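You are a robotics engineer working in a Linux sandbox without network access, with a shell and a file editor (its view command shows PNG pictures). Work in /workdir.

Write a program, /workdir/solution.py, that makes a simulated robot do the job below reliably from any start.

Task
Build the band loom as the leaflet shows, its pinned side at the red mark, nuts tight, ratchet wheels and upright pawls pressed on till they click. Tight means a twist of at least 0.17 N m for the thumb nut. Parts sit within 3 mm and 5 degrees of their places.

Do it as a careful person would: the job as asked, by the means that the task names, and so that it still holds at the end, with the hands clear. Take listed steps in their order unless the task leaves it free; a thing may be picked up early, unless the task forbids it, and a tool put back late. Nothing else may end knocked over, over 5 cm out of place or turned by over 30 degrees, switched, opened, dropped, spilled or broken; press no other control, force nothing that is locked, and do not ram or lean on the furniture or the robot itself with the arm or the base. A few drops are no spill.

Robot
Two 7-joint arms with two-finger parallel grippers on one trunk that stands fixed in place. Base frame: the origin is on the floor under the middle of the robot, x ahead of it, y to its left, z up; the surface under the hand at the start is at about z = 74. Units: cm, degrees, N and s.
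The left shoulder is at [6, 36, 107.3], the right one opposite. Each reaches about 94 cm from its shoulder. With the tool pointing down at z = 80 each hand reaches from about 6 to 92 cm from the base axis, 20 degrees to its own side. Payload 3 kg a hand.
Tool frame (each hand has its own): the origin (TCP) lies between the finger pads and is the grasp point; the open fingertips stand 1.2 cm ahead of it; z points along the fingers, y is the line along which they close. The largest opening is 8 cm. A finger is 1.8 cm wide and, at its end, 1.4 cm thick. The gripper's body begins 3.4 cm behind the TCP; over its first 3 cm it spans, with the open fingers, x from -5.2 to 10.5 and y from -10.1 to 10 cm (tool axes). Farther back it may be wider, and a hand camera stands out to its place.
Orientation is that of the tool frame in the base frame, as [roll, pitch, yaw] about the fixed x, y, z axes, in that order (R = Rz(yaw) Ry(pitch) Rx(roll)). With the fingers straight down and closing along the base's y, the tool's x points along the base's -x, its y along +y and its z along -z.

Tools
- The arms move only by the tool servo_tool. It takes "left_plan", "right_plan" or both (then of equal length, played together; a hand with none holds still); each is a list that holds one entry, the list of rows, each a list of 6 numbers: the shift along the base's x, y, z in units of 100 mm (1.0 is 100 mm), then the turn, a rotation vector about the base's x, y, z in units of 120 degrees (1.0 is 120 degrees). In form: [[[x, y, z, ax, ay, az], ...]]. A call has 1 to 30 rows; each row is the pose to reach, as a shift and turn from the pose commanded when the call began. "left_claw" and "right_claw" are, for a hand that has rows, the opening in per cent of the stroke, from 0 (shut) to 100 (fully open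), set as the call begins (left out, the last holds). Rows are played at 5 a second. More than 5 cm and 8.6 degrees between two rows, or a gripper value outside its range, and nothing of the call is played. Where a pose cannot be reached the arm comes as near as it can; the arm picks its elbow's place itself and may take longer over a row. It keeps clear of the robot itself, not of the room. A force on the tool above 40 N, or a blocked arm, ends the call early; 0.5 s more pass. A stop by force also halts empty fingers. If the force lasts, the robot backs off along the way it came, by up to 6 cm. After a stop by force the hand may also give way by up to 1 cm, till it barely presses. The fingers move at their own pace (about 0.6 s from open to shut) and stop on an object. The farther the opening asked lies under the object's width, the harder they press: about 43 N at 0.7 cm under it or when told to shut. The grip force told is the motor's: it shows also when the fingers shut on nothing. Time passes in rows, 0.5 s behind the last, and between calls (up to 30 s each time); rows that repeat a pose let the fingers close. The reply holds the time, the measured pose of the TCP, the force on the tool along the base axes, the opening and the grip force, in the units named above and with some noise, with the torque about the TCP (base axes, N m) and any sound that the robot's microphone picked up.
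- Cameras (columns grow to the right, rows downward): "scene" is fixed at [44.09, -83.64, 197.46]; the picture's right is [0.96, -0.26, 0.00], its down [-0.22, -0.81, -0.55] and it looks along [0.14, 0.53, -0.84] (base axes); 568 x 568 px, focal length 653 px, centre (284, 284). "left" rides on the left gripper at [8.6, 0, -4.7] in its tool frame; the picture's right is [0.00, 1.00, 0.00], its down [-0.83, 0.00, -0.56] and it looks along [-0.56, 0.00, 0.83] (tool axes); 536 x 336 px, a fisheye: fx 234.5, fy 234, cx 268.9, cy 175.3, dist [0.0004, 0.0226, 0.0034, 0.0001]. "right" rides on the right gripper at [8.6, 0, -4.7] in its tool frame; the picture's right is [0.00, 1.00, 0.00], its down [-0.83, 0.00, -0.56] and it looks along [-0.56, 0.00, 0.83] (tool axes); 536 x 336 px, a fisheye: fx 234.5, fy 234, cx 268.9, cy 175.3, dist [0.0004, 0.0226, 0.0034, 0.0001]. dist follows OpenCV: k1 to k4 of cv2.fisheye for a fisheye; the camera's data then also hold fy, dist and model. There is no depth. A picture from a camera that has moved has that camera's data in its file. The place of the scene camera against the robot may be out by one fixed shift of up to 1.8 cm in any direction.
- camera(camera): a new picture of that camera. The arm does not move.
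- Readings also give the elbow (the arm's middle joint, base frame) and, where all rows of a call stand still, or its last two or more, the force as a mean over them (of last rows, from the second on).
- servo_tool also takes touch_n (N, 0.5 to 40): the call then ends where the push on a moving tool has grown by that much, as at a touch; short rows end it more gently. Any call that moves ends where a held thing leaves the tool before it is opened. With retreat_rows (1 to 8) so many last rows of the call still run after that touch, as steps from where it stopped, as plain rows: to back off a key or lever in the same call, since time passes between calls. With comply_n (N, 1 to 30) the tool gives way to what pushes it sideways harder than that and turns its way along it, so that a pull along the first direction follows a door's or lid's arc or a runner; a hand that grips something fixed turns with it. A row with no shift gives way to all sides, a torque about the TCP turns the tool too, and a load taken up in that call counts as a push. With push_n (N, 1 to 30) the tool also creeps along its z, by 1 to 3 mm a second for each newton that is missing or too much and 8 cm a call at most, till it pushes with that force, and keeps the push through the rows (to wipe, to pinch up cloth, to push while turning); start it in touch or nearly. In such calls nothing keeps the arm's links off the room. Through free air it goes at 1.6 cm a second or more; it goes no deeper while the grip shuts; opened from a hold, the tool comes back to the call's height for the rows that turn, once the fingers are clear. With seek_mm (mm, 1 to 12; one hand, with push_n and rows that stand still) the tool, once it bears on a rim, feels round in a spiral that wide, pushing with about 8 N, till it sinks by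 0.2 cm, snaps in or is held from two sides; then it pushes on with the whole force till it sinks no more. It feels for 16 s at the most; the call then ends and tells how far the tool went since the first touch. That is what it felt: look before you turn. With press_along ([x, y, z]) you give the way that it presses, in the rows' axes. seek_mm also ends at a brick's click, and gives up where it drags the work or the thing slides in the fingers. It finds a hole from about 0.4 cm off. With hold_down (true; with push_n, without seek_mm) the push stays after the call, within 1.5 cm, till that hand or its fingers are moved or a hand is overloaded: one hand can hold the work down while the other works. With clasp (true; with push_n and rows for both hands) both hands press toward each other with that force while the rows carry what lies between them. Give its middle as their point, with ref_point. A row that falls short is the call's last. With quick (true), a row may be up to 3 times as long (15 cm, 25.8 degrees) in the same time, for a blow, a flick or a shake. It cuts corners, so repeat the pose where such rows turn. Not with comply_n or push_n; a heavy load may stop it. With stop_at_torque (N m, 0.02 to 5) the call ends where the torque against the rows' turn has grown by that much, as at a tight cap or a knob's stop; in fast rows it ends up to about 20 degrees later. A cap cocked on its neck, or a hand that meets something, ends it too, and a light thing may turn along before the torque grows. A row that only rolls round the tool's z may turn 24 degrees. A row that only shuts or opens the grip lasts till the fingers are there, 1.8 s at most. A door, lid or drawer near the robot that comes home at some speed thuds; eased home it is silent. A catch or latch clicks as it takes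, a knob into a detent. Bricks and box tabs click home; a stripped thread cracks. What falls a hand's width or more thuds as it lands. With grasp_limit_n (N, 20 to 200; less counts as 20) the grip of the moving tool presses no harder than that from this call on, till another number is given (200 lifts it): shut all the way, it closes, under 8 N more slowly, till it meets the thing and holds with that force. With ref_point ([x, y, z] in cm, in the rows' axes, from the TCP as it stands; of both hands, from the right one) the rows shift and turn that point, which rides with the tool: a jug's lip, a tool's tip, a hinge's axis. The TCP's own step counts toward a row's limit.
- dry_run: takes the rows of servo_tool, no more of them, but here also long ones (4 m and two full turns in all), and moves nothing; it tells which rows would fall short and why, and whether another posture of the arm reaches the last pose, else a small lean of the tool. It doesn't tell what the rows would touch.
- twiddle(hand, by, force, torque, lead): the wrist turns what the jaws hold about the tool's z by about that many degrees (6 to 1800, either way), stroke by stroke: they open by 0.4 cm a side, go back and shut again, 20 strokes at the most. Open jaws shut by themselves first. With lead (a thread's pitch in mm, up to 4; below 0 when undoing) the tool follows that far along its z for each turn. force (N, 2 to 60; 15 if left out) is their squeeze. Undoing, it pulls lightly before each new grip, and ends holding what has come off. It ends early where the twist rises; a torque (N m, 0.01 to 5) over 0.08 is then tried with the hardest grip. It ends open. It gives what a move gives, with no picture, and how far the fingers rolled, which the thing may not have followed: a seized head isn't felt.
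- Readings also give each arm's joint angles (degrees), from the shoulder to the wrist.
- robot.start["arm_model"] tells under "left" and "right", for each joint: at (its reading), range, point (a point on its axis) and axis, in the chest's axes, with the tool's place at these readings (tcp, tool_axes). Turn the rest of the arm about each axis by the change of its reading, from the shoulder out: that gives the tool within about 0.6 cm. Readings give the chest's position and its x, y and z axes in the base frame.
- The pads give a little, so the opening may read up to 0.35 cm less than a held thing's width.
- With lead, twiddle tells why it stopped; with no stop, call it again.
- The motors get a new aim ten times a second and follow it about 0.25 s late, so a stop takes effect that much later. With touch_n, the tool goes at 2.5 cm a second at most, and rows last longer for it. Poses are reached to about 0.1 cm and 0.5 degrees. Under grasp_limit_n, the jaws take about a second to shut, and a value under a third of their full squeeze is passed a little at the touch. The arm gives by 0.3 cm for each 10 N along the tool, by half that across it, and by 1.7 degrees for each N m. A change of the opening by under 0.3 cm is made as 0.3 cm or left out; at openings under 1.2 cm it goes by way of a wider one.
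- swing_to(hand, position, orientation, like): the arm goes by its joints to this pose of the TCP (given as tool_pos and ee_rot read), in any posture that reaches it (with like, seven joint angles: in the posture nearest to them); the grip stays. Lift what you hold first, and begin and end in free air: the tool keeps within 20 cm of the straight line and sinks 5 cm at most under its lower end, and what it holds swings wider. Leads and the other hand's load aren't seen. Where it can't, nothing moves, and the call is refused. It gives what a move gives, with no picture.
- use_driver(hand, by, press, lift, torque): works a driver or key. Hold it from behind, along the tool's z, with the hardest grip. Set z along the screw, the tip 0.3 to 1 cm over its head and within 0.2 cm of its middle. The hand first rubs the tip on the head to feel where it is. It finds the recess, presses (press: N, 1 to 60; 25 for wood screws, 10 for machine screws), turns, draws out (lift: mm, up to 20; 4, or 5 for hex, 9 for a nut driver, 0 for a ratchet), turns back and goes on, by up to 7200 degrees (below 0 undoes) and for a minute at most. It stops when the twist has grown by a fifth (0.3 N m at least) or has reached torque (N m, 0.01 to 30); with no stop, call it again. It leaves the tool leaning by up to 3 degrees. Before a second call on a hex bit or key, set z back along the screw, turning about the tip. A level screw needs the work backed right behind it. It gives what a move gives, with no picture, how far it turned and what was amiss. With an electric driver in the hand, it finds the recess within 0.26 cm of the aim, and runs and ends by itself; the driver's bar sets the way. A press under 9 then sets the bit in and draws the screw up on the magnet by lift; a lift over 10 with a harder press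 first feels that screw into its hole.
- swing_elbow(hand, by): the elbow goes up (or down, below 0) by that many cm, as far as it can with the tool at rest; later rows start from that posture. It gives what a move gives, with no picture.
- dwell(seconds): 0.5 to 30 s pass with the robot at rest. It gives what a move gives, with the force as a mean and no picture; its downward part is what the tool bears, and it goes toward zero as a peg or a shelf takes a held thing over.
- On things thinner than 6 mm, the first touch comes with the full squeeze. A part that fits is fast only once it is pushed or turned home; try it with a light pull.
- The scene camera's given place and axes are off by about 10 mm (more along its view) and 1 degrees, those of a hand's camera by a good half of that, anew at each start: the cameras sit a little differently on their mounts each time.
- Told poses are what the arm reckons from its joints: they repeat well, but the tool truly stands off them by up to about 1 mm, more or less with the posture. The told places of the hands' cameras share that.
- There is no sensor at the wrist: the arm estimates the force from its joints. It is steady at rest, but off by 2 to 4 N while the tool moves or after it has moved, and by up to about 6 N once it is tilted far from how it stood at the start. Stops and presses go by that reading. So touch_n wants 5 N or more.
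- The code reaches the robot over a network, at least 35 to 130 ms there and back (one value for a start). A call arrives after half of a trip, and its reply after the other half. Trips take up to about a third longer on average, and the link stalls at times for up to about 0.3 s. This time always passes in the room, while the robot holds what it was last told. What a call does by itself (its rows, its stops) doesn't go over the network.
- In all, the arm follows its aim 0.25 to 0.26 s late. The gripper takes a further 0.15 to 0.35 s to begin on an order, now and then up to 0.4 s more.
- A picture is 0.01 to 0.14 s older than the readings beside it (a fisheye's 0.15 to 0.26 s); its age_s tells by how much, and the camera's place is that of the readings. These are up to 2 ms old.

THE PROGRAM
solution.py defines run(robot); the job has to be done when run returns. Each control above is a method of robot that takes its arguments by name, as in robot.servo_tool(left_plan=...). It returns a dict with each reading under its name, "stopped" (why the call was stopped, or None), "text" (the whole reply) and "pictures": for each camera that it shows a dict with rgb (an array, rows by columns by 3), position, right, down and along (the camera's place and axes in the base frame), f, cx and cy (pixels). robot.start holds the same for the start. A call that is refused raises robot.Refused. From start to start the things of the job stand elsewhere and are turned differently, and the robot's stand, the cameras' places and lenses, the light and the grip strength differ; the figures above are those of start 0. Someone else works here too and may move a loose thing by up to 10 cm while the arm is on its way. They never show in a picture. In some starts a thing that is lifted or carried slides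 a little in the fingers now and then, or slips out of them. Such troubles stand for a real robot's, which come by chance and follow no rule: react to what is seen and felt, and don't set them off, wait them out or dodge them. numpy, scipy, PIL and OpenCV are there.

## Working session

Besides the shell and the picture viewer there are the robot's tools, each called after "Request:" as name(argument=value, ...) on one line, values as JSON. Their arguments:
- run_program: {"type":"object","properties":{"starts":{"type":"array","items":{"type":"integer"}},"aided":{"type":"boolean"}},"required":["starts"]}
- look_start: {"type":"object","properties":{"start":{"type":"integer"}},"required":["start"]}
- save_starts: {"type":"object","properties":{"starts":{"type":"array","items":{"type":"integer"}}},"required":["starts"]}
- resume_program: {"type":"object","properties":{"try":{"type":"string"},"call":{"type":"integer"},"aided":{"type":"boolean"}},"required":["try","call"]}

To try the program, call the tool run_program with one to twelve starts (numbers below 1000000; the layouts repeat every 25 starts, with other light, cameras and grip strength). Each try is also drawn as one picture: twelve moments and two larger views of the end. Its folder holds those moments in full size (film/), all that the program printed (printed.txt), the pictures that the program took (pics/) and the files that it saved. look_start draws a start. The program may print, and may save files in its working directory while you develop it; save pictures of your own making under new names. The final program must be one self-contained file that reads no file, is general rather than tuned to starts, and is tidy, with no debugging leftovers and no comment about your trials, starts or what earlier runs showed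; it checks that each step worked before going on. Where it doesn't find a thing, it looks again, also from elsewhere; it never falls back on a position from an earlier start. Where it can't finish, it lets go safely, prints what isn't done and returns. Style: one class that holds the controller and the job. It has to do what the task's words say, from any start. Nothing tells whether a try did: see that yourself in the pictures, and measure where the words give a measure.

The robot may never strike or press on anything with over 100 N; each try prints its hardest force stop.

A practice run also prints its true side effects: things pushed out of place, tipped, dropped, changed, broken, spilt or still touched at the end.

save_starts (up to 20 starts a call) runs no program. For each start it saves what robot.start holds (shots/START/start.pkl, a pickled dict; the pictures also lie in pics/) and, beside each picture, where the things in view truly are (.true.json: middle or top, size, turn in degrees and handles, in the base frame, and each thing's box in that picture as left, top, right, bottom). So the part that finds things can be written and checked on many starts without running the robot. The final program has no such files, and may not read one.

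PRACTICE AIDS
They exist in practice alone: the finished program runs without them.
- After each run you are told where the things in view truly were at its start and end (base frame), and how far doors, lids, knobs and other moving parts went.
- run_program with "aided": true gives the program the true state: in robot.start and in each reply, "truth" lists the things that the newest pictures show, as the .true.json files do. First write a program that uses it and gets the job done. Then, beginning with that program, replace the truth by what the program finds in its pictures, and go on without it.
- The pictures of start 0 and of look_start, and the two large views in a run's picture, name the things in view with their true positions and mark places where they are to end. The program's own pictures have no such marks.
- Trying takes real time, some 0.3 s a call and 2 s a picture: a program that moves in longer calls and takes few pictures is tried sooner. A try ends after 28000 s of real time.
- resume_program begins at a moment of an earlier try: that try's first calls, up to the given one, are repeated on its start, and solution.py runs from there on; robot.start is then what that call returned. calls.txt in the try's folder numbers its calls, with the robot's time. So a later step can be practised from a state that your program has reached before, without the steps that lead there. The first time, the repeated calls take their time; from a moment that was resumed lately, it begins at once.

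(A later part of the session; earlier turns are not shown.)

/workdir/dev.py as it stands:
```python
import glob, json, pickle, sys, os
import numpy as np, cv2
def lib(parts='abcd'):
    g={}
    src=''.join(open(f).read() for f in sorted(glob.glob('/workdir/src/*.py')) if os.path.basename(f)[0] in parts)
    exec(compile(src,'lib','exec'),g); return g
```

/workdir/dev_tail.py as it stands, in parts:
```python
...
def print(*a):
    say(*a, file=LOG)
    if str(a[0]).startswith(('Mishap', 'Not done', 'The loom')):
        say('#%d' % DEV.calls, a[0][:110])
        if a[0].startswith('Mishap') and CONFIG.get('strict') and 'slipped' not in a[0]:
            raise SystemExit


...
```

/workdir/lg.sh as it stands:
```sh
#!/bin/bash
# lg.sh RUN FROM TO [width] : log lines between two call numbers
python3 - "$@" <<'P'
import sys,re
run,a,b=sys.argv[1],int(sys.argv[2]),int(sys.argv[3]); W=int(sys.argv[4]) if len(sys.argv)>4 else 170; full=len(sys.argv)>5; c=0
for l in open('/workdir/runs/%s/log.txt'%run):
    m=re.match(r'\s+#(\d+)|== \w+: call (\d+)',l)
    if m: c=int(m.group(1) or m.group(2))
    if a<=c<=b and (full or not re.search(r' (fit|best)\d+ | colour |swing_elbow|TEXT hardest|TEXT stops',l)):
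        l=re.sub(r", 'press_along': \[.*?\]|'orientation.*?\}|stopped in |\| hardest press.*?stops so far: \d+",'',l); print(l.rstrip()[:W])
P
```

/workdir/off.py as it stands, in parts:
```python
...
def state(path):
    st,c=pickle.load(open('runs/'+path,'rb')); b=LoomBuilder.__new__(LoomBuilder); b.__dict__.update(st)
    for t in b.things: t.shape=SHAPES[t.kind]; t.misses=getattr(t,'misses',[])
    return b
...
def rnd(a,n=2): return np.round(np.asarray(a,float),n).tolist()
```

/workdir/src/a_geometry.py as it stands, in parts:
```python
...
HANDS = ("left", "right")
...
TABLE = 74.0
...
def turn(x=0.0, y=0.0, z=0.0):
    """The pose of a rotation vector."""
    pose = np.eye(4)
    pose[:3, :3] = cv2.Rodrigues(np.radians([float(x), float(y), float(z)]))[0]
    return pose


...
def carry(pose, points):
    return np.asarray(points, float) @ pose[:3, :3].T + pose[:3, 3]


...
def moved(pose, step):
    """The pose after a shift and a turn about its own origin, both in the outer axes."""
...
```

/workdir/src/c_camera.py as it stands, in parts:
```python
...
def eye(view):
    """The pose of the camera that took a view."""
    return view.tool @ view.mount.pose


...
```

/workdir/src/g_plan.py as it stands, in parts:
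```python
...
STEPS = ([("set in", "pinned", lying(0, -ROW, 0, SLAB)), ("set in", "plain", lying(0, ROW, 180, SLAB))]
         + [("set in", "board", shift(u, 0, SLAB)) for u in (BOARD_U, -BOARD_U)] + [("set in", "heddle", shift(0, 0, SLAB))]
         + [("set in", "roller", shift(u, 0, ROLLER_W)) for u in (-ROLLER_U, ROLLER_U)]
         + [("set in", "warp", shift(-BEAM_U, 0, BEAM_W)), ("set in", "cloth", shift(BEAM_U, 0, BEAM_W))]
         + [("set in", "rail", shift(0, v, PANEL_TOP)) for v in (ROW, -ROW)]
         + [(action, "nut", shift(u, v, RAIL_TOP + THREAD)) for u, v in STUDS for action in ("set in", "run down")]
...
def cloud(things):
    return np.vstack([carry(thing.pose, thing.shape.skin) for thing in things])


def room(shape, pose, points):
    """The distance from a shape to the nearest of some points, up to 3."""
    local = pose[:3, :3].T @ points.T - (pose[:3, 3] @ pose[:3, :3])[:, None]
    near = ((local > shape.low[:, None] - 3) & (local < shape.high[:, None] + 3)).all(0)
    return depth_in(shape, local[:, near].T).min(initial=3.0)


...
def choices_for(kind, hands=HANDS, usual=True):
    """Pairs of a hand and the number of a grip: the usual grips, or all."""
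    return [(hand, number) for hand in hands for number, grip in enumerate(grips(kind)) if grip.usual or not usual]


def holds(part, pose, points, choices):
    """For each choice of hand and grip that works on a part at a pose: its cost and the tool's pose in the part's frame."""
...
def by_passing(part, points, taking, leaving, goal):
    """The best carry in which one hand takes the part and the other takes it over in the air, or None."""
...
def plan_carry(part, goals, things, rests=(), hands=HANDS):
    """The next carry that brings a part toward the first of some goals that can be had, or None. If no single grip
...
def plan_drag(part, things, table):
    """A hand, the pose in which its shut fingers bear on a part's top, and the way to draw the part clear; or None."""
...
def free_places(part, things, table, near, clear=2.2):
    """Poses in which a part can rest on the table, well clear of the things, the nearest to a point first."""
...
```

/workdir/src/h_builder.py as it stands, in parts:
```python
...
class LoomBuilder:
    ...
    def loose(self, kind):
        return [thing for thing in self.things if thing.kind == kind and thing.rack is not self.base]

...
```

Request:
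run_program(starts=[500,501,503,505,507,509,511,514,516,518,520,524])

```text
start 500: the program ran to its end; ended at 2040 s after 968 calls; force stops 0; side effects: none; picture: runs/054_start500/film.png
truly, at the start (base frame, cm): loom base middle [72.5, -10.0, 80.5], turned -90.0 degrees; pinned side panel middle [72.3, 11.2, 79.3], turned -1.0 degrees; plain side panel middle [72.4, 17.8, 79.3], turned 179.0 degrees; end board middle [77.9, 38.6, 76.9], turned -91.0 degrees; end board middle [77.8, 33.9, 76.9], turned -91.0 degrees; rigid heddle middle [77.7, 28.9, 82.2], turned -91.0 degrees; warp beam middle [70.6, -32.0, 76.9], turned -98.0 degrees; guide roller middle [69.6, -44.0, 76.9], turned -98.0 degrees; top rail middle [54.9, -3.0, 74.6], turned -89.0 degrees; cloth beam middle [69.8, -38.0, 76.9], turned -98.0 degrees; guide roller middle [68.9, -49.0, 76.9], turned -98.0 degrees; top rail middle [61.4, -9.1, 74.6], turned -86.0 degrees; ratchet wheel middle [86.9, -21.6, 75.1], turned -8.0 degrees; pawl middle [56.0, 25.8, 74.6], turned 6.0 degrees; ratchet wheel middle [88.0, -45.1, 75.1], turned -48.0 degrees; pawl middle [67.1, 33.0, 74.6], turned -54.0 degrees
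truly, at the end (base frame, cm): loom base middle [59.9, -9.7, 80.5], turned -90.0 degrees; pinned side panel middle [54.7, -9.7, 79.5], turned -91.0 degrees; plain side panel middle [64.7, -9.8, 79.5], turned 90.0 degrees; end board middle [60.0, 2.5, 78.5], turned 90.0 degrees; end board middle [59.8, -21.9, 78.5], turned 90.0 degrees; rigid heddle middle [60.0, -9.8, 83.8], turned -90.0 degrees; warp beam middle [59.4, 0.0, 83.7], turned -90.0 degrees; guide roller middle [60.0, -14.5, 83.9], turned -90.0 degrees; top rail middle [64.6, -9.8, 85.1], turned -91.0 degrees; cloth beam middle [59.2, -19.5, 83.7], turned -91.0 degrees; guide roller middle [60.1, -4.9, 83.9], turned 90.0 degrees; top rail middle [55.2, -9.7, 85.1], turned -91.0 degrees; ratchet wheel middle [53.3, 0.0, 83.7], turned 90.0 degrees; pawl middle [53.9, -2.9, 81.9], turned -91.0 degrees; ratchet wheel middle [53.0, -19.5, 83.7], turned 89.0 degrees; pawl middle [53.8, -16.5, 81.9], turned -91.0 degrees
#968 The loom is built.

start 501: the program ran to its end; ended at 2151 s after 1055 calls; force stops 0; side effects: none; picture: runs/054_start501/film.png
truly, at the start (base frame, cm): loom base middle [75.5, -0.5, 80.5], turned -88.0 degrees; pinned side panel middle [72.7, 20.2, 79.3], turned 0.0 degrees; plain side panel middle [72.8, 26.7, 79.3], turned 180.0 degrees; end board middle [74.5, 46.9, 76.9], turned -106.0 degrees; end board middle [73.2, 42.4, 76.9], turned -106.0 degrees; rigid heddle middle [71.8, 37.6, 82.2], turned -106.0 degrees; warp beam middle [66.6, -24.1, 76.9], turned -90.0 degrees; guide roller middle [67.2, -36.1, 76.9], turned -90.0 degrees; top rail middle [58.2, -1.5, 74.6], turned 87.0 degrees; cloth beam middle [66.6, -30.1, 76.9], turned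 -90.0 degrees; guide roller middle [67.1, -41.1, 76.9], turned -90.0 degrees; top rail middle [65.1, -2.9, 74.6], turned 89.0 degrees; ratchet wheel middle [91.9, -14.9, 75.1], turned -157.0 degrees; pawl middle [59.7, 40.0, 74.6], turned -131.0 degrees; ratchet wheel middle [93.0, -36.2, 75.1], turned 39.0 degrees; pawl middle [56.9, 49.9, 74.6], turned -157.0 degrees
truly, at the end (base frame, cm): loom base middle [59.6, -1.6, 80.5], turned -90.0 degrees; pinned side panel middle [54.4, -1.6, 79.5], turned -90.0 degrees; plain side panel middle [64.4, -1.6, 79.5], turned 90.0 degrees; end board middle [59.6, 10.6, 78.5], turned -90.0 degrees; end board middle [59.7, -13.8, 78.5], turned 90.0 degrees; rigid heddle middle [59.7, -1.6, 83.8], turned -90.0 degrees; warp beam middle [58.9, 8.2, 83.7], turned -90.0 degrees; guide roller middle [59.8, -6.3, 83.9], turned -90.0 degrees; top rail middle [64.4, -1.5, 85.1], turned 90.0 degrees; cloth beam middle [59.1, -11.4, 83.7], turned -90.0 degrees; guide roller middle [59.6, 3.2, 83.9], turned 90.0 degrees; top rail middle [54.9, -1.6, 85.1], turned 90.0 degrees; ratchet wheel middle [52.9, -11.4, 83.7], turned 90.0 degrees; pawl middle [53.5, -8.4, 81.9], turned -90.0 degrees; ratchet wheel middle [52.7, 8.1, 83.7], turned -90.0 degrees; pawl middle [53.5, 5.2, 81.9], turned -90.0 degrees
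#804 Mishap: the wheel slipped from the fingers.
#1055 The loom is built.

start 503: the program ran to its end; ended at 2058 s after 961 calls; force stops 0; side effects: none; picture: runs/054_start503/film.png
truly, at the start (base frame, cm): loom base middle [76.3, -16.4, 80.5], turned -90.0 degrees; pinned side panel middle [81.6, 6.9, 79.3], turned 5.0 degrees; plain side panel middle [81.1, 13.4, 79.3], turned -175.0 degrees; end board middle [83.7, 33.8, 76.9], turned -107.0 degrees; end board middle [82.4, 29.3, 76.9], turned -107.0 degrees; rigid heddle middle [81.0, 24.5, 82.2], turned -107.0 degrees; warp beam middle [75.5, -40.8, 76.9], turned -85.0 degrees; guide roller middle [77.1, -52.7, 76.9], turned -85.0 degrees; top rail middle [60.2, -17.3, 74.6], turned -93.0 degrees; cloth beam middle [76.0, -46.7, 76.9], turned -85.0 degrees; guide roller middle [77.6, -57.6, 76.9], turned -85.0 degrees; top rail middle [66.2, -14.7, 74.6], turned -90.0 degrees; ratchet wheel middle [91.9, -33.9, 75.1], turned 65.0 degrees; pawl middle [63.1, 16.0, 74.6], turned -119.0 degrees; ratchet wheel middle [89.5, -52.8, 75.1], turned 105.0 degrees; pawl middle [61.1, 37.9, 74.6], turned 92.0 degrees
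truly, at the end (base frame, cm): loom base middle [65.2, -15.7, 80.5], turned -90.0 degrees; pinned side panel middle [59.9, -15.8, 79.5], turned -90.0 degrees; plain side panel middle [69.9, -15.7, 79.5], turned 90.0 degrees; end board middle [65.2, -28.0, 78.5], turned 91.0 degrees; rigid heddle middle [65.1, -15.8, 83.8], turned -89.0 degrees; warp beam middle [64.5, -6.0, 83.7], turned -89.0 degrees; guide roller middle [65.3, -20.5, 83.9], turned -90.0 degrees; top rail middle [69.9, -15.8, 85.1], turned -90.0 degrees; cloth beam middle [64.6, -25.6, 83.7], turned -90.0 degrees; guide roller middle [65.2, -11.0, 83.9], turned 90.0 degrees; top rail middle [60.4, -15.7, 85.1], turned -90.0 degrees; ratchet wheel middle [58.5, -25.5, 83.7], turned -90.0 degrees; pawl middle [59.1, -22.6, 81.9], turned -90.0 degrees; ratchet wheel middle [58.4, -6.1, 83.7], turned -89.0 degrees; pawl middle [59.0, -9.0, 81.9], turned -90.0 degrees; thumb nut middle [60.3, -0.8, 86.3], turned -103.0 degrees
#961 The loom is built.

start 505: the program ran to its end; ended at 2079 s after 1009 calls; force stops 0; side effects: none; picture: runs/054_start505/film.png
truly, at the start (base frame, cm): loom base middle [74.6, -5.3, 80.5], turned -89.0 degrees; pinned side panel middle [71.6, 15.1, 79.3], turned 1.0 degrees; plain side panel middle [71.6, 21.7, 79.3], turned -179.0 degrees; end board middle [81.5, 38.3, 76.9], turned -76.0 degrees; end board middle [82.6, 33.8, 76.9], turned -76.0 degrees; rigid heddle middle [83.8, 28.9, 82.2], turned -76.0 degrees; warp beam middle [68.7, -29.1, 76.9], turned -88.0 degrees; guide roller middle [69.7, -41.0, 76.9], turned -88.0 degrees; top rail middle [56.2, -5.3, 74.6], turned -92.0 degrees; cloth beam middle [68.9, -35.1,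 76.9], turned -88.0 degrees; guide roller middle [69.9, -46.0, 76.9], turned -88.0 degrees; top rail middle [62.2, -5.1, 74.6], turned -83.0 degrees; ratchet wheel middle [87.4, -32.4, 75.1], turned -90.0 degrees; pawl middle [65.5, 32.6, 74.6], turned 111.0 degrees; ratchet wheel middle [79.9, -31.4, 75.1], turned 15.0 degrees; pawl middle [71.6, 36.1, 74.6], turned 174.0 degrees
truly, at the end (base frame, cm): loom base middle [59.5, -7.4, 80.5], turned -91.0 degrees; pinned side panel middle [54.3, -7.3, 79.5], turned -91.0 degrees; plain side panel middle [64.3, -7.5, 79.5], turned 89.0 degrees; end board middle [59.3, -19.6, 78.5], turned 89.0 degrees; end board middle [59.8, 4.7, 78.5], turned 89.0 degrees; rigid heddle middle [59.6, -7.4, 83.8], turned -91.0 degrees; warp beam middle [59.0, 2.3, 83.7], turned -91.0 degrees; guide roller middle [59.5, -12.2, 83.9], turned -91.0 degrees; top rail middle [64.2, -7.5, 85.1], turned -91.0 degrees; cloth beam middle [58.7, -17.2, 83.7], turned -92.0 degrees; guide roller middle [59.7, -2.7, 83.9], turned 89.0 degrees; top rail middle [54.7, -7.4, 85.1], turned -91.0 degrees; ratchet wheel middle [52.6, -17.0, 83.7], turned 88.0 degrees; pawl middle [53.6, -0.6, 81.9], turned -91.0 degrees; ratchet wheel middle [52.9, 2.4, 83.7], turned 89.0 degrees; pawl middle [53.3, -14.1, 81.9], turned -91.0 degrees
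#344 Mishap: the rail has slid in the fingers.
#376 Mishap: the rail has slid in the fingers.
#1009 The loom is built.

start 507: the program ran to its end; ended at 1969 s after 957 calls; force stops 0; side effects: none; picture: runs/054_start507/film.png
truly, at the start (base frame, cm): loom base middle [77.6, -10.9, 80.5], turned -86.0 degrees; pinned side panel middle [78.1, 12.1, 79.3], turned 7.0 degrees; plain side panel middle [77.4, 18.6, 79.3], turned -173.0 degrees; end board middle [73.1, 38.1, 76.9], turned -92.0 degrees; end board middle [72.9, 33.4, 76.9], turned -92.0 degrees; rigid heddle middle [72.7, 28.4, 82.2], turned -92.0 degrees; warp beam middle [67.0, -33.1, 76.9], turned -89.0 degrees; guide roller middle [67.7, -45.1, 76.9], turned -89.0 degrees; top rail middle [58.1, 1.2, 74.6], turned 90.0 degrees; cloth beam middle [67.0, -39.1, 76.9], turned -89.0 degrees; guide roller middle [67.8, -50.1, 76.9], turned -89.0 degrees; top rail middle [64.4, -10.9, 74.6], turned -96.0 degrees; ratchet wheel middle [80.1, -35.8, 75.1], turned 47.0 degrees; pawl middle [59.5, 33.3, 74.6], turned 14.0 degrees; ratchet wheel middle [91.1, -47.4, 75.1], turned 139.0 degrees; pawl middle [60.7, 43.6, 74.6], turned 132.0 degrees
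truly, at the end (base frame, cm): loom base middle [60.0, -9.7, 80.5], turned -89.0 degrees; pinned side panel middle [54.7, -9.8, 79.5], turned -90.0 degrees; plain side panel middle [64.7, -9.7, 79.5], turned 91.0 degrees; end board middle [60.1, -21.9, 78.5], turned 91.0 degrees; end board middle [59.9, 2.4, 78.5], turned 91.0 degrees; rigid heddle middle [60.0, -9.7, 83.8], turned -89.0 degrees; warp beam middle [59.3, 0.0, 83.7], turned -89.0 degrees; guide roller middle [60.1, -14.5, 83.9], turned -89.0 degrees; top rail middle [55.2, -9.8, 85.1], turned 91.0 degrees; cloth beam middle [59.3, -19.6, 83.7], turned -90.0 degrees; guide roller middle [60.0, -5.0, 83.9], turned 91.0 degrees; top rail middle [64.7, -9.7, 85.1], turned -89.0 degrees; ratchet wheel middle [53.2, -0.1, 83.7], turned 91.0 degrees; pawl middle [53.8, -3.0, 81.9], turned -90.0 degrees; ratchet wheel middle [53.2, -19.6, 83.7], turned -90.0 degrees; pawl middle [53.9, -16.6, 81.9], turned -90.0 degrees
#957 The loom is built.

start 509: the program ran to its end; ended at 992 s after 550 calls; force stops 0; side effects: wr loom heddle on the floor; picture: runs/054_start509/film.png
truly, at the start (base frame, cm): loom base middle [77.0, 3.4, 80.5], turned -91.0 degrees; pinned side panel middle [78.4, 25.4, 79.3], turned -2.0 degrees; plain side panel middle [78.7, 31.9, 79.3], turned 178.0 degrees; end board middle [80.5, 54.8, 76.9], turned -102.0 degrees; end board middle [79.5, 50.2, 76.9], turned -102.0 degrees; rigid heddle middle [78.4, 45.3, 82.2], turned -102.0 degrees; warp beam middle [73.4, -17.5, 76.9], turned -90.0 degrees; guide roller middle [74.0, -29.5, 76.9], turned -90.0 degrees; top rail middle [60.8, 8.9, 74.6], turned -85.0 degrees; cloth beam middle [73.4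, -23.5, 76.9], turned -90.0 degrees; guide roller middle [74.0, -34.5, 76.9], turned -90.0 degrees; top rail middle [66.1, 4.9, 74.6], turned -89.0 degrees; ratchet wheel middle [88.7, -20.0, 75.1], turned -149.0 degrees; pawl middle [64.1, 43.2, 74.6], turned 73.0 degrees; ratchet wheel middle [87.8, -36.8, 75.1], turned 18.0 degrees; pawl middle [65.2, 49.8, 74.6], turned -171.0 degrees
truly, at the end (base frame, cm): loom base middle [64.7, 4.5, 80.5], turned -90.0 degrees; pinned side panel middle [59.5, 4.5, 79.5], turned -90.0 degrees; plain side panel middle [69.5, 4.5, 79.5], turned 90.0 degrees; end board middle [64.8, 16.6, 78.5], turned -90.0 degrees; end board middle [64.6, -7.7, 78.5], turned -90.0 degrees; rigid heddle middle [40.8, 26.3, 4.4], turned -78.0 degrees; warp beam middle [73.4, -17.5, 76.9], turned -90.0 degrees; guide roller middle [74.0, -29.5, 76.9], turned -90.0 degrees; top rail middle [77.9, -47.9, 74.6], turned -180.0 degrees; cloth beam middle [73.4, -23.5, 76.9], turned -90.0 degrees; guide roller middle [74.0, -34.5, 76.9], turned -90.0 degrees; top rail middle [78.0, 69.0, 74.6], turned 0.0 degrees; ratchet wheel middle [88.7, -20.0, 75.1], turned -149.0 degrees; pawl middle [64.1, 43.2, 74.6], turned 73.0 degrees; ratchet wheel middle [87.8, -36.8, 75.1], turned 18.0 degrees; pawl middle [65.2, 49.8, 74.6], turned -171.0 degrees
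#183 Mishap: the board slipped from the fingers.
#263 Mishap: the heddle slipped from the fingers.
#316 Mishap: the heddle cannot be found.
#372 Mishap: the heddle cannot be found.
#430 Mishap: the heddle cannot be found.
#488 Mishap: the heddle cannot be found.
#546 Mishap: the heddle cannot be found.
#550 Not done: set in heddle, set in roller, set in roller, set in warp, set in cloth, set in rail, set in rail, se

start 511: the program ran to its end; ended at 1970 s after 979 calls; force stops 0; side effects: none; picture: runs/054_start511/film.png
truly, at the start (base frame, cm): loom base middle [72.8, -5.9, 80.5], turned 93.0 degrees; pinned side panel middle [72.9, 17.7, 79.3], turned 1.0 degrees; plain side panel middle [72.8, 24.2, 79.3], turned -179.0 degrees; end board middle [81.1, 41.3, 76.9], turned -114.0 degrees; end board middle [79.2, 37.0, 76.9], turned -114.0 degrees; rigid heddle middle [77.1, 32.5, 82.2], turned -114.0 degrees; warp beam middle [69.2, -26.9, 76.9], turned -89.0 degrees; guide roller middle [70.0, -38.9, 76.9], turned -89.0 degrees; top rail middle [55.6, -7.8, 74.6], turned -88.0 degrees; cloth beam middle [69.3, -32.9, 76.9], turned -89.0 degrees; guide roller middle [70.0, -43.9, 76.9], turned -89.0 degrees; top rail middle [60.4, -2.9, 74.6], turned -87.0 degrees; ratchet wheel middle [89.8, -19.7, 75.1], turned -73.0 degrees; pawl middle [62.9, 35.9, 74.6], turned -54.0 degrees; ratchet wheel middle [92.3, -37.5, 75.1], turned -48.0 degrees; pawl middle [63.2, 48.1, 74.6], turned 10.0 degrees
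truly, at the end (base frame, cm): loom base middle [59.8, -3.9, 80.5], turned -91.0 degrees; pinned side panel middle [54.6, -3.7, 79.5], turned -92.0 degrees; plain side panel middle [64.6, -4.0, 79.5], turned 88.0 degrees; end board middle [60.2, 8.4, 78.5], turned 88.0 degrees; end board middle [59.5, -16.1, 78.5], turned 88.0 degrees; rigid heddle middle [59.9, -3.8, 83.8], turned -92.0 degrees; warp beam middle [59.5, 5.9, 83.7], turned -91.0 degrees; guide roller middle [59.8, -8.6, 83.9], turned -91.0 degrees; top rail middle [64.6, -4.0, 85.1], turned -91.0 degrees; cloth beam middle [58.8, -13.6, 83.7], turned -92.0 degrees; guide roller middle [60.0, 1.0, 83.9], turned 89.0 degrees; top rail middle [55.1, -3.8, 85.1], turned -91.0 degrees; ratchet wheel middle [53.3, 6.1, 83.7], turned 89.0 degrees; pawl middle [53.5, -10.5, 81.9], turned -92.0 degrees; ratchet wheel middle [52.7, -13.4, 83.7], turned 88.0 degrees; pawl middle [53.9, 3.1, 81.9], turned -92.0 degrees
#979 The loom is built.

start 514: the program ran to its end; ended at 1970 s after 955 calls; force stops 0; side effects: none; picture: runs/054_start514/film.png
truly, at the start (base frame, cm): loom base middle [73.0, -6.1, 80.5], turned -94.0 degrees; pinned side panel middle [77.6, 16.8, 79.3], turned -5.0 degrees; plain side panel middle [78.1, 23.3, 79.3], turned 175.0 degrees; end board middle [84.0, 40.5, 76.9], turned -91.0 degrees; end board middle [83.9, 35.8, 76.9], turned -91.0 degrees; rigid heddle middle [83.8, 30.8, 82.2], turned -91.0 degrees; warp beam middle [69.2, -30.0, 76.9], turned -83.0 degrees; guide roller middle [71.3, -41.9, 76.9], turned -83.0 degrees; top rail middle [55.4, -3.8, 74.6], turned -88.0 degrees; cloth beam middle [69.9, -36.0, 76.9], turned -83.0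 degrees; guide roller middle [71.9, -46.8, 76.9], turned -83.0 degrees; top rail middle [60.8, -5.2, 74.6], turned -91.0 degrees; ratchet wheel middle [89.1, -26.5, 75.1], turned -164.0 degrees; pawl middle [57.9, 34.0, 74.6], turned 46.0 degrees; ratchet wheel middle [88.3, -36.4, 75.1], turned -173.0 degrees; pawl middle [57.5, 27.5, 74.6], turned -60.0 degrees
truly, at the end (base frame, cm): loom base middle [59.9, -3.2, 80.5], turned -90.0 degrees; pinned side panel middle [54.6, -3.1, 79.5], turned -90.0 degrees; plain side panel middle [64.7, -3.2, 79.5], turned 90.0 degrees; end board middle [60.0, 9.0, 78.5], turned 90.0 degrees; end board middle [59.7, -15.3, 78.5], turned 90.0 degrees; rigid heddle middle [59.9, -3.1, 83.8], turned -90.0 degrees; warp beam middle [59.3, 6.6, 83.7], turned -90.0 degrees; guide roller middle [59.9, -7.9, 83.9], turned -90.0 degrees; top rail middle [64.6, -3.2, 85.1], turned -90.0 degrees; cloth beam middle [59.2, -12.9, 83.7], turned -90.0 degrees; guide roller middle [60.0, 1.6, 83.9], turned 90.0 degrees; top rail middle [55.1, -3.1, 85.1], turned -90.0 degrees; ratchet wheel middle [53.0, -12.9, 83.7], turned 90.0 degrees; pawl middle [53.8, 3.7, 81.9], turned -90.0 degrees; ratchet wheel middle [53.2, 6.6, 83.7], turned 90.0 degrees; pawl middle [53.7, -9.9, 81.9], turned -90.0 degrees
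#197 Mishap: the board has slid in the fingers.
#955 The loom is built.

start 516: the program ran to its end; ended at 1915 s after 945 calls; force stops 0; side effects: none; picture: runs/054_start516/film.png
truly, at the start (base frame, cm): loom base middle [83.4, -4.9, 80.5], turned -91.0 degrees; pinned side panel middle [67.8, 15.2, 79.3], turned 0.0 degrees; plain side panel middle [67.8, 21.8, 79.3], turned -180.0 degrees; end board middle [74.8, 41.6, 76.9], turned -79.0 degrees; end board middle [75.7, 37.0, 76.9], turned -79.0 degrees; rigid heddle middle [76.7, 32.1, 82.2], turned -79.0 degrees; warp beam middle [71.4, -26.3, 76.9], turned -88.0 degrees; guide roller middle [72.4, -38.3, 76.9], turned -88.0 degrees; top rail middle [55.5, -7.3, 74.6], turned -94.0 degrees; cloth beam middle [71.6, -32.3, 76.9], turned -88.0 degrees; guide roller middle [72.5, -43.3, 76.9], turned -88.0 degrees; top rail middle [62.1, -5.0, 74.6], turned -85.0 degrees; ratchet wheel middle [86.4, -36.3, 75.1], turned -13.0 degrees; pawl middle [58.7, 32.5, 74.6], turned 14.0 degrees; ratchet wheel middle [77.6, -51.8, 75.1], turned -150.0 degrees; pawl middle [65.2, 37.0, 74.6], turned 110.0 degrees
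truly, at the end (base frame, cm): loom base middle [59.7, -5.5, 80.5], turned -91.0 degrees; pinned side panel middle [54.4, -5.4, 79.5], turned -91.0 degrees; plain side panel middle [64.4, -5.6, 79.5], turned 89.0 degrees; end board middle [59.9, 6.6, 78.5], turned 89.0 degrees; end board middle [59.5, -17.7, 78.5], turned 89.0 degrees; rigid heddle middle [59.7, -5.5, 83.8], turned -91.0 degrees; warp beam middle [59.3, 4.3, 83.7], turned -90.0 degrees; guide roller middle [59.7, -10.3, 83.9], turned -91.0 degrees; top rail middle [64.4, -5.6, 85.1], turned -91.0 degrees; cloth beam middle [58.9, -15.3, 83.7], turned -91.0 degrees; guide roller middle [59.9, -0.8, 83.9], turned 89.0 degrees; top rail middle [54.9, -5.4, 85.1], turned -91.0 degrees; ratchet wheel middle [52.8, -15.2, 83.7], turned 89.0 degrees; pawl middle [53.7, 1.3, 81.9], turned -91.0 degrees; ratchet wheel middle [53.2, 4.3, 83.7], turned -90.0 degrees; pawl middle [53.5, -12.2, 81.9], turned -91.0 degrees
#945 The loom is built.

start 518: the program ran to its end; ended at 1978 s after 977 calls; force stops 0; side effects: none; picture: runs/054_start518/film.png
truly, at the start (base frame, cm): loom base middle [82.5, 5.9, 80.5], turned -86.0 degrees; pinned side panel middle [70.0, 27.0, 79.3], turned 0.0 degrees; plain side panel middle [70.0, 33.5, 79.3], turned 180.0 degrees; end board middle [83.4, 50.0, 76.9], turned -77.0 degrees; end board middle [84.4, 45.4, 76.9], turned -77.0 degrees; rigid heddle middle [85.5, 40.6, 82.2], turned -77.0 degrees; warp beam middle [69.3, -17.8, 76.9], turned -93.0 degrees; guide roller middle [69.4, -29.8, 76.9], turned -93.0 degrees; top rail middle [57.4, 5.7, 74.6], turned -99.0 degrees; cloth beam middle [69.0, -23.8, 76.9], turned -93.0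 degrees; guide roller middle [69.2, -34.8, 76.9], turned -93.0 degrees; top rail middle [67.8, 2.8, 74.6], turned -82.0 degrees; ratchet wheel middle [80.5, -16.3, 75.1], turned 80.0 degrees; pawl middle [74.5, 43.8, 74.6], turned 172.0 degrees; ratchet wheel middle [87.4, -21.4, 75.1], turned -92.0 degrees; pawl middle [57.0, 48.0, 74.6], turned -26.0 degrees
truly, at the end (base frame, cm): loom base middle [60.0, 4.1, 80.5], turned -89.0 degrees; pinned side panel middle [54.7, 4.0, 79.5], turned -90.0 degrees; plain side panel middle [64.8, 4.1, 79.5], turned 91.0 degrees; end board middle [60.2, -8.2, 78.5], turned -89.0 degrees; end board middle [59.9, 16.2, 78.5], turned -89.0 degrees; rigid heddle middle [60.0, 4.1, 83.8], turned -89.0 degrees; warp beam middle [59.3, 13.8, 83.7], turned -90.0 degrees; guide roller middle [60.2, -0.7, 83.9], turned -89.0 degrees; top rail middle [55.2, 4.0, 85.1], turned 91.0 degrees; cloth beam middle [59.4, -5.8, 83.7], turned -90.0 degrees; guide roller middle [60.0, 8.8, 83.9], turned 91.0 degrees; top rail middle [64.7, 4.2, 85.1], turned -89.0 degrees; ratchet wheel middle [53.2, 13.8, 83.7], turned -90.0 degrees; pawl middle [54.0, -2.7, 81.9], turned -90.0 degrees; ratchet wheel middle [53.3, -5.8, 83.7], turned 90.0 degrees; pawl middle [53.9, 10.8, 81.9], turned -90.0 degrees
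#383 Mishap: the rail has slid in the fingers.
#977 The loom is built.

start 520: the program ran to its end; ended at 1982 s after 974 calls; force stops 0; side effects: none; picture: runs/054_start520/film.png
truly, at the start (base frame, cm): loom base middle [71.7, 3.7, 80.5], turned -87.0 degrees; pinned side panel middle [70.0, 27.0, 79.3], turned 0.0 degrees; plain side panel middle [70.0, 33.5, 79.3], turned 180.0 degrees; end board middle [73.9, 50.7, 76.9], turned -95.0 degrees; end board middle [73.5, 46.0, 76.9], turned -95.0 degrees; rigid heddle middle [73.0, 41.0, 82.2], turned -95.0 degrees; warp beam middle [68.5, -18.4, 76.9], turned -94.0 degrees; guide roller middle [68.2, -30.4, 76.9], turned -94.0 degrees; top rail middle [55.3, 5.3, 74.6], turned -93.0 degrees; cloth beam middle [68.0, -24.4, 76.9], turned -94.0 degrees; guide roller middle [67.8, -35.4, 76.9], turned -94.0 degrees; top rail middle [61.6, 5.0, 74.6], turned -90.0 degrees; ratchet wheel middle [86.2, -9.2, 75.1], turned 179.0 degrees; pawl middle [60.3, 42.4, 74.6], turned -29.0 degrees; ratchet wheel middle [93.1, -31.2, 75.1], turned -175.0 degrees; pawl middle [61.1, 56.2, 74.6], turned -106.0 degrees
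truly, at the end (base frame, cm): loom base middle [60.1, 3.7, 80.5], turned -90.0 degrees; pinned side panel middle [54.9, 3.7, 79.5], turned -90.0 degrees; plain side panel middle [64.9, 3.6, 79.5], turned 90.0 degrees; end board middle [60.3, 15.9, 78.5], turned -90.0 degrees; end board middle [60.0, -8.5, 78.5], turned -90.0 degrees; rigid heddle middle [60.2, 3.6, 83.8], turned -90.0 degrees; warp beam middle [59.6, 13.4, 83.7], turned -90.0 degrees; guide roller middle [60.2, -1.2, 83.9], turned -91.0 degrees; top rail middle [55.4, 3.7, 85.1], turned -90.0 degrees; cloth beam middle [59.4, -6.2, 83.7], turned -91.0 degrees; guide roller middle [60.3, 8.4, 83.9], turned 90.0 degrees; top rail middle [64.9, 3.7, 85.1], turned -90.0 degrees; ratchet wheel middle [53.5, 13.4, 83.7], turned -90.0 degrees; pawl middle [54.1, 10.4, 81.9], turned -90.0 degrees; ratchet wheel middle [53.3, -6.1, 83.7], turned 89.0 degrees; pawl middle [54.0, -3.1, 81.9], turned -90.0 degrees
#974 The loom is built.

start 524: the program ran to its end; ended at 2017 s after 984 calls; force stops 0; side effects: none; picture: runs/054_start524/film.png
truly, at the start (base frame, cm): loom base middle [81.1, -15.5, 80.5], turned -100.0 degrees; pinned side panel middle [74.0, 7.4, 79.3], turned 3.0 degrees; plain side panel middle [73.6, 13.9, 79.3], turned -177.0 degrees; end board middle [78.3, 32.0, 76.9], turned -95.0 degrees; end board middle [77.9, 27.3, 76.9], turned -95.0 degrees; rigid heddle middle [77.5, 22.3, 82.2], turned -95.0 degrees; warp beam middle [73.5, -41.0, 76.9], turned -111.0 degrees; guide roller middle [69.9, -52.4, 76.9], turned -111.0 degrees; top rail middle [54.6, -19.6, 74.6], turned 91.0 degrees; cloth beam middle [71.4, -46.6, 76.9], turned -111.0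 degrees; guide roller middle [68.1, -57.1, 76.9], turned -111.0 degrees; top rail middle [60.9, -15.8, 74.6], turned -91.0 degrees; ratchet wheel middle [86.1, -41.6, 75.1], turned 109.0 degrees; pawl middle [57.0, 21.9, 74.6], turned -141.0 degrees; ratchet wheel middle [88.7, -54.2, 75.1], turned -107.0 degrees; pawl middle [69.4, 39.0, 74.6], turned -93.0 degrees
truly, at the end (base frame, cm): loom base middle [60.1, -14.0, 80.5], turned -91.0 degrees; pinned side panel middle [54.8, -13.9, 79.5], turned -91.0 degrees; plain side panel middle [64.8, -14.0, 79.5], turned 89.0 degrees; end board middle [59.9, -26.2, 78.5], turned 89.0 degrees; rigid heddle middle [60.1, -13.9, 83.8], turned -91.0 degrees; warp beam middle [59.6, -4.2, 83.7], turned -91.0 degrees; guide roller middle [60.1, -18.8, 83.9], turned -91.0 degrees; top rail middle [55.3, -13.9, 85.1], turned 89.0 degrees; cloth beam middle [59.2, -23.7, 83.7], turned -91.0 degrees; guide roller middle [60.2, -9.1, 83.9], turned 89.0 degrees; top rail middle [64.8, -14.0, 85.1], turned -91.0 degrees; ratchet wheel middle [53.5, -4.1, 83.7], turned -91.0 degrees; pawl middle [54.0, -7.1, 81.9], turned -91.0 degrees; ratchet wheel middle [53.1, -23.6, 83.7], turned 89.0 degrees; pawl middle [53.8, -20.6, 81.9], turned -91.0 degrees; thumb nut middle [55.1, -28.9, 86.3], turned -77.0 degrees
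#984 The loom is built.
```

```bash
cd /workdir; ./lg.sh 054_start509 248 270 200; echo; ./lg.sh 054_start505 330 420 170 | grep -v lined | head -50
```

```text
   #253 sits board True
== 04: call 253 t=486 cpu=75
   step set in heddle
   pick heddle left at [78.5, 45.3, 88.7] z[0.0, 0.0, -1.0] w0.6 cost 0.5 -> [64.8, 4.6, 76.0]
   #258 lined up in 1: miss [0.05, -0.01, 0.04, 0.04, 0.29, 0.2] aim [0.0, 0.0, 0.0]
   #260 closed True w0.59 grip 25 off [-0.03, -0.03, -0.04] q[9, 45, -20, 82, 14, 54, -26]
   #263 servo_tool {} stop=row 13 (left hand): the held thing left the tool; the comma l p[70.97, 22.93, 105.05] F[-1.1, 0.4, 0.7] w0.00
   #263 TEXT heard: thud | row 13 (left hand): the held thing left the tool; the commanded pose is now the measured one
   LOST heddle at [71.0, 23.3, 90.8] from [78.6, 45.9, 74.3]
Mishap: the heddle slipped from the fingers.
== rec263: call 263 t=504 cpu=76
   #264 TEXT heard: thud
   FIND PART heddle [72.93, 29.01, 74.0] rpy [0.0, 0.0, -95.6]

   #332 held rail [-0.01, -0.05, -0.06, 0.01, 0.42, -0.07] share 0.89
   #334 servo_tool {'touch_n': 7} stop=row 13 (left hand): the force on the tool changed by as muc l p[64.64, -10.42, 86.39] F[2.2, -1.2, 1.0] w1.43
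   #335 TEXT the left tool went since the first touch: [-0.62, -0.1, -0.08]
   #337 held rail [0.75, -0.06, -0.38, 0.02, -3.63, -0.35] SLID share 0.87
   #341 held rail [0.01, 0.07, 0.44, 0.01, 1.13, 0.16] SLID share 0.90
   #344 held rail [0.06, 0.07, 0.0, 0.0, 0.13, -0.02] SLID share 0.93
Mishap: the rail has slid in the fingers.
== rec344: call 344 t=715 cpu=95
   #348 held rail [-0.02, -0.04, 0.07, -0.01, -0.26, 0.13] SLID share 1.00
   #350 servo_tool {'touch_n': 6} stop=row 7 (left hand): the force on the tool changed by as much l p[75.58, 47.7, 75.37] F[-1.2, 1.1, 1.2] w1.43
   FIND AGAIN base
   found base moved [-0.0, 0.0, -0.1, -0.1, -0.0, 0.1]
== 09: call 356 t=739 cpu=97
   step set in rail
   pick rail left at [78.0, 60.0, 75.5] z[0.0, 0.0, -1.0] w1.5 cost 1.0 -> [64.2, -7.5, 84.5]
   #368 closed True w1.43 grip 39 off [-0.02, 0.02, 0.02] q[-12, 64, -9, 64, 10, 51, -23]
   #373 held rail [0.02, 0.07, -0.06, -0.01, 0.14, -0.29] share 0.83
   #376 held rail [-1.11, -0.04, 0.12, 0.02, 2.51, -0.16] SLID share 0.89
Mishap: the rail has slid in the fingers.
== rec376: call 376 t=778 cpu=102
   #380 held rail [0.07, 0.01, 0.0, -0.0, -0.43, 0.39] SLID share 0.97
   FIND AGAIN base
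   found base moved [-0.1, 0.1, -0.0, -0.1, -0.0, 0.1]
== 09: call 388 t=803 cpu=103
   step set in rail
   pick rail left at [75.0, 54.0, 75.5] z[0.0, 0.0, -1.0] w1.5 cost 1.0 -> [64.2, -7.5, 84.5]
   #400 closed True w1.43 grip 39 off [-0.0, -0.03, 0.01] q[-7, 52, -8, 87, 10, 40, -22]
   #405 held rail [0.05, 0.02, -0.04, -0.01, 0.13, -0.15] share 0.94
   #408 held rail [-0.02, -0.01, 0.07, -0.0, 0.18, 0.03] share 0.88
   #413 servo_tool {'touch_n': 7} stop=row 14 (left hand): the force on the tool changed by as muc l p[64.08, -10.61, 86.39] F[0.2, 1.3, 0.4] w1.43
   #414 servo_tool {'seek_mm': 3, 'push_n': 8} stop=row 3 (left hand): it sank and bears again, or is held from l p[63.96, -10.49, 85.92] F[0.6, 0.1, 1.9] w1.43
   #414 TEXT the left tool went since the first touch: [-0.16, 0.13, -0.02] | row 3 (left hand): it sank and bears again, or is held from two sides; the commanded pose is
   #416 held rail [-0.12, 0.02, -0.11, -0.01, 0.39, 0.37] share 0.93
   seated rail off [-0.05, -0.09, -0.01, 0.54, 0.11, 0.0]
   #420 sits rail True
== 10: call 420 t=865 cpu=109
   step set in rail
   pick rail left at [75.0, 48.0, 75.5] z[0.0, 0.0, -1.0] w1.5 cost 1.0 -> [54.5, -7.4, 84.5]
```

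```bash
cd /workdir && cat > t41.py <<'E'
from off import *
import time,sys
rng=np.random.default_rng(int(sys.argv[1]))
CASES={'heddle':('04',[turn(y=90)]),'pinned':('00',[turn(x=90),turn(x=-90)]),'plain':('01',[turn(x=90)]),'roller':('05',[np.eye(4)]),'warp':('07',[np.eye(4)]),'board':('02',[turn(y=90)]),'nut':('11',[np.eye(4)])}
for kind in sys.argv[3:]:
  ck,atts=CASES[kind]
  for n in range(int(sys.argv[2])):
    run=rng.choice(['054_start500','054_start503','054_start516','054_start520','050_start410'])
    b=state('%s/ck_%s.pkl'%(run,ck)); p=b.loose(kind)[0]; home=p.pose[:2,3].copy(); p.rack=None
    pts=cloud([t for t in b.things if t is not p])
    for _ in range(3000):
        s=rng.random(); c=home*(1-s)+s*(b.base.pose[:2,3]+(10,0))+rng.normal(size=2)*5
        pose=turn(z=rng.uniform(0,360))@atts[rng.integers(len(atts))]
        pose=moved(pose,np.append(c-carry(pose,p.shape.centre)[:2],TABLE-carry(pose,p.shape.skin)[:,2].min()))
        own=carry(pose,p.shape.skin)
        if room(p.shape,pose,pts)>0.1 and own[:,0].min()>54 and all(room(t.shape,t.pose,own)>0.05 for t in b.things if t is not p): break
    p.pose=pose; t0=time.time(); out=''
    goal=b.base.pose@STEPS[int(ck)][2]
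    for k in range(4):
        near=np.array([b.base.pose[0,3]+8,b.base.pose[1,3]/2])
        plan=plan_carry(p,[goal],b.things,free_places(p,b.things,b.table,near))
        if plan: out+='PASS' if plan.first else 'ok'; break
        d=plan_drag(p,b.things,b.table)
        if not d: out+='NONE'; break
        out+='drag '; p.pose=moved(p.pose,d[2])
    print(kind,run[-3:],rnd(c,0),'up',rnd(pose[:2,2],1),out,'%.0fs'%(time.time()-t0),flush=True)
E
(timeout 560 python3 t41.py 1 16 heddle > v/a.txt 2>&1 & timeout 560 python3 t41.py 2 8 pinned plain roller warp > v/b.txt 2>&1; wait); cat v/a.txt v/b.txt | cut -c1-120
```

```text
heddle 516 [82.0, 6.0] up [1.0, 0.2] PASS 1s
heddle 516 [76.0, 3.0] up [0.4, 0.9] PASS 1s
heddle 516 [76.0, 7.0] up [1.0, 0.0] PASS 1s
heddle 410 [81.0, -4.0] up [0.9, -0.3] drag drag drag drag  77s
heddle 520 [75.0, 15.0] up [-0.1, 1.0] drag PASS 2s
heddle 410 [80.0, 1.0] up [0.5, 0.9] drag drag drag drag  32s
heddle 500 [76.0, -1.0] up [-0.1, 1.0] drag PASS 2s
heddle 410 [79.0, -1.0] up [-0.2, 1.0] drag drag drag drag  50s
heddle 503 [85.0, -5.0] up [-1.0, -0.2] drag drag drag drag  98s
heddle 520 [72.0, 11.0] up [-0.0, 1.0] drag PASS 2s
heddle 500 [77.0, -1.0] up [-0.2, 1.0] PASS 1s
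heddle 500 [81.0, -11.0] up [-0.4, -0.9] drag drag ok 8s
heddle 520 [76.0, 8.0] up [1.0, -0.2] PASS 1s
heddle 410 [84.0, -11.0] up [0.5, -0.8] NONE 68s
heddle 520 [76.0, 7.0] up [-0.3, 0.9] drag ok 2s
heddle 520 [75.0, 12.0] up [-0.4, 0.9] drag drag ok 3s
pinned 410 [87.0, -7.0] up [0.6, 0.8] PASS 2s
pinned 503 [87.0, -11.0] up [0.6, -0.8] NONE 48s
pinned 516 [76.0, -2.0] up [0.9, -0.4] drag drag PASS 24s
pinned 410 [81.0, -4.0] up [-1.0, 0.2] drag drag drag drag  73s
pinned 520 [78.0, 11.0] up [-1.0, -0.0] drag drag drag drag  32s
pinned 503 [92.0, -7.0] up [-0.1, -1.0] NONE 47s
pinned 500 [84.0, -1.0] up [0.1, 1.0] PASS 2s
pinned 520 [78.0, 6.0] up [0.9, -0.4] drag drag PASS 20s
plain 516 [85.0, -9.0] up [1.0, -0.2] NONE 59s
plain 503 [81.0, -14.0] up [0.9, -0.3] drag drag drag drag  99s
plain 410 [86.0, -7.0] up [0.5, 0.9] NONE 45s
plain 410 [86.0, 3.0] up [-0.0, -1.0] NONE 25s
plain 520 [76.0, 5.0] up [1.0, -0.2] drag drag drag drag  27s
plain 520 [77.0, 7.0] up [1.0, -0.2] drag drag drag drag  27s
plain 500 [75.0, -13.0] up [-1.0, -0.1] drag drag drag drag  24s
```

```bash
cd /workdir && cat > t42.py <<'E'
from off import *
import time,sys
def case(run,kind,ck,c,yaw,att):
    b=state('%s/ck_%s.pkl'%(run,ck)); p=b.loose(kind)[0]; p.rack=None
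    pose=turn(z=yaw)@att
    p.pose=moved(pose,np.append(np.array(c)-carry(pose,p.shape.centre)[:2],TABLE-carry(pose,p.shape.skin)[:,2].min()))
    return b,p,b.base.pose@STEPS[int(ck)][2]
if __name__=='__main__':
  for run,kind,ck,c,yaw,att in (('054_start520','plain','01',(76,5),80,turn(x=90)),('054_start516','plain','01',(85,-9),80,turn(x=90)),('050_start410','heddle','04',(81,-4),-18,turn(y=90)),('050_start410','heddle','04',(80,1),60,turn(y=90)),('054_start503','heddle','04',(85,-5),190,turn(y=90))):
    b,p,goal=case(run,kind,ck,c,yaw,att)
    pts=cloud([t for t in b.things if t is not p]); t0=time.time()
    taking=holds(p,p.pose,pts,choices_for(kind,usual=False)); t1=time.time()
    free=holds(p,p.pose,pts[:1]*0,choices_for(kind,usual=False))
    leaving=holds(p,goal,pts,choices_for(kind))
    print(kind,c,rnd(p.pose[:2,2],1),'take',len(taking),'%.1fs'%(t1-t0),'free',len(free),'leave',{h:sum(k[0]==h for k in leaving) for h in HANDS})
    for k,t in sorted(taking.items(),key=lambda kv:kv[1].cost)[:4]: print('   ',t.hand,rnd(t.cost),t.width,rnd(t.hold[:3,3],1),rnd(t.hold[:3,2],1))
    print('   pass',by_passing(p,pts,taking,leaving,goal) is not None)
E
python3 t42.py
```

```text
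plain (76, 5) [1.0, -0.2] take 0 0.2s free 8 leave {'left': 56, 'right': 51}
   pass False
plain (85, -9) [1.0, -0.2] take 0 0.1s free 6 leave {'left': 48, 'right': 58}
   pass False
heddle (81, -4) [1.0, -0.3] take 0 0.1s free 6 leave {'left': 14, 'right': 14}
   pass False
heddle (80, 1) [0.5, 0.9] take 0 0.1s free 2 leave {'left': 14, 'right': 14}
   pass False
heddle (85, -5) [-1.0, -0.2] take 6 0.2s free 38 leave {'left': 14, 'right': 14}
    right 5.42 7.7 [-1.1, 0.0, 13.4] [1.0, -0.0, 0.0]
    right 5.42 7.7 [-1.1, 0.0, 13.4] [1.0, 0.0, 0.0]
    right 7.34 7.7 [-1.3, 0.0, 11.4] [1.0, -0.0, -0.2]
    right 7.34 7.7 [-1.3, 0.0, 11.4] [1.0, 0.0, -0.2]
   pass False
```

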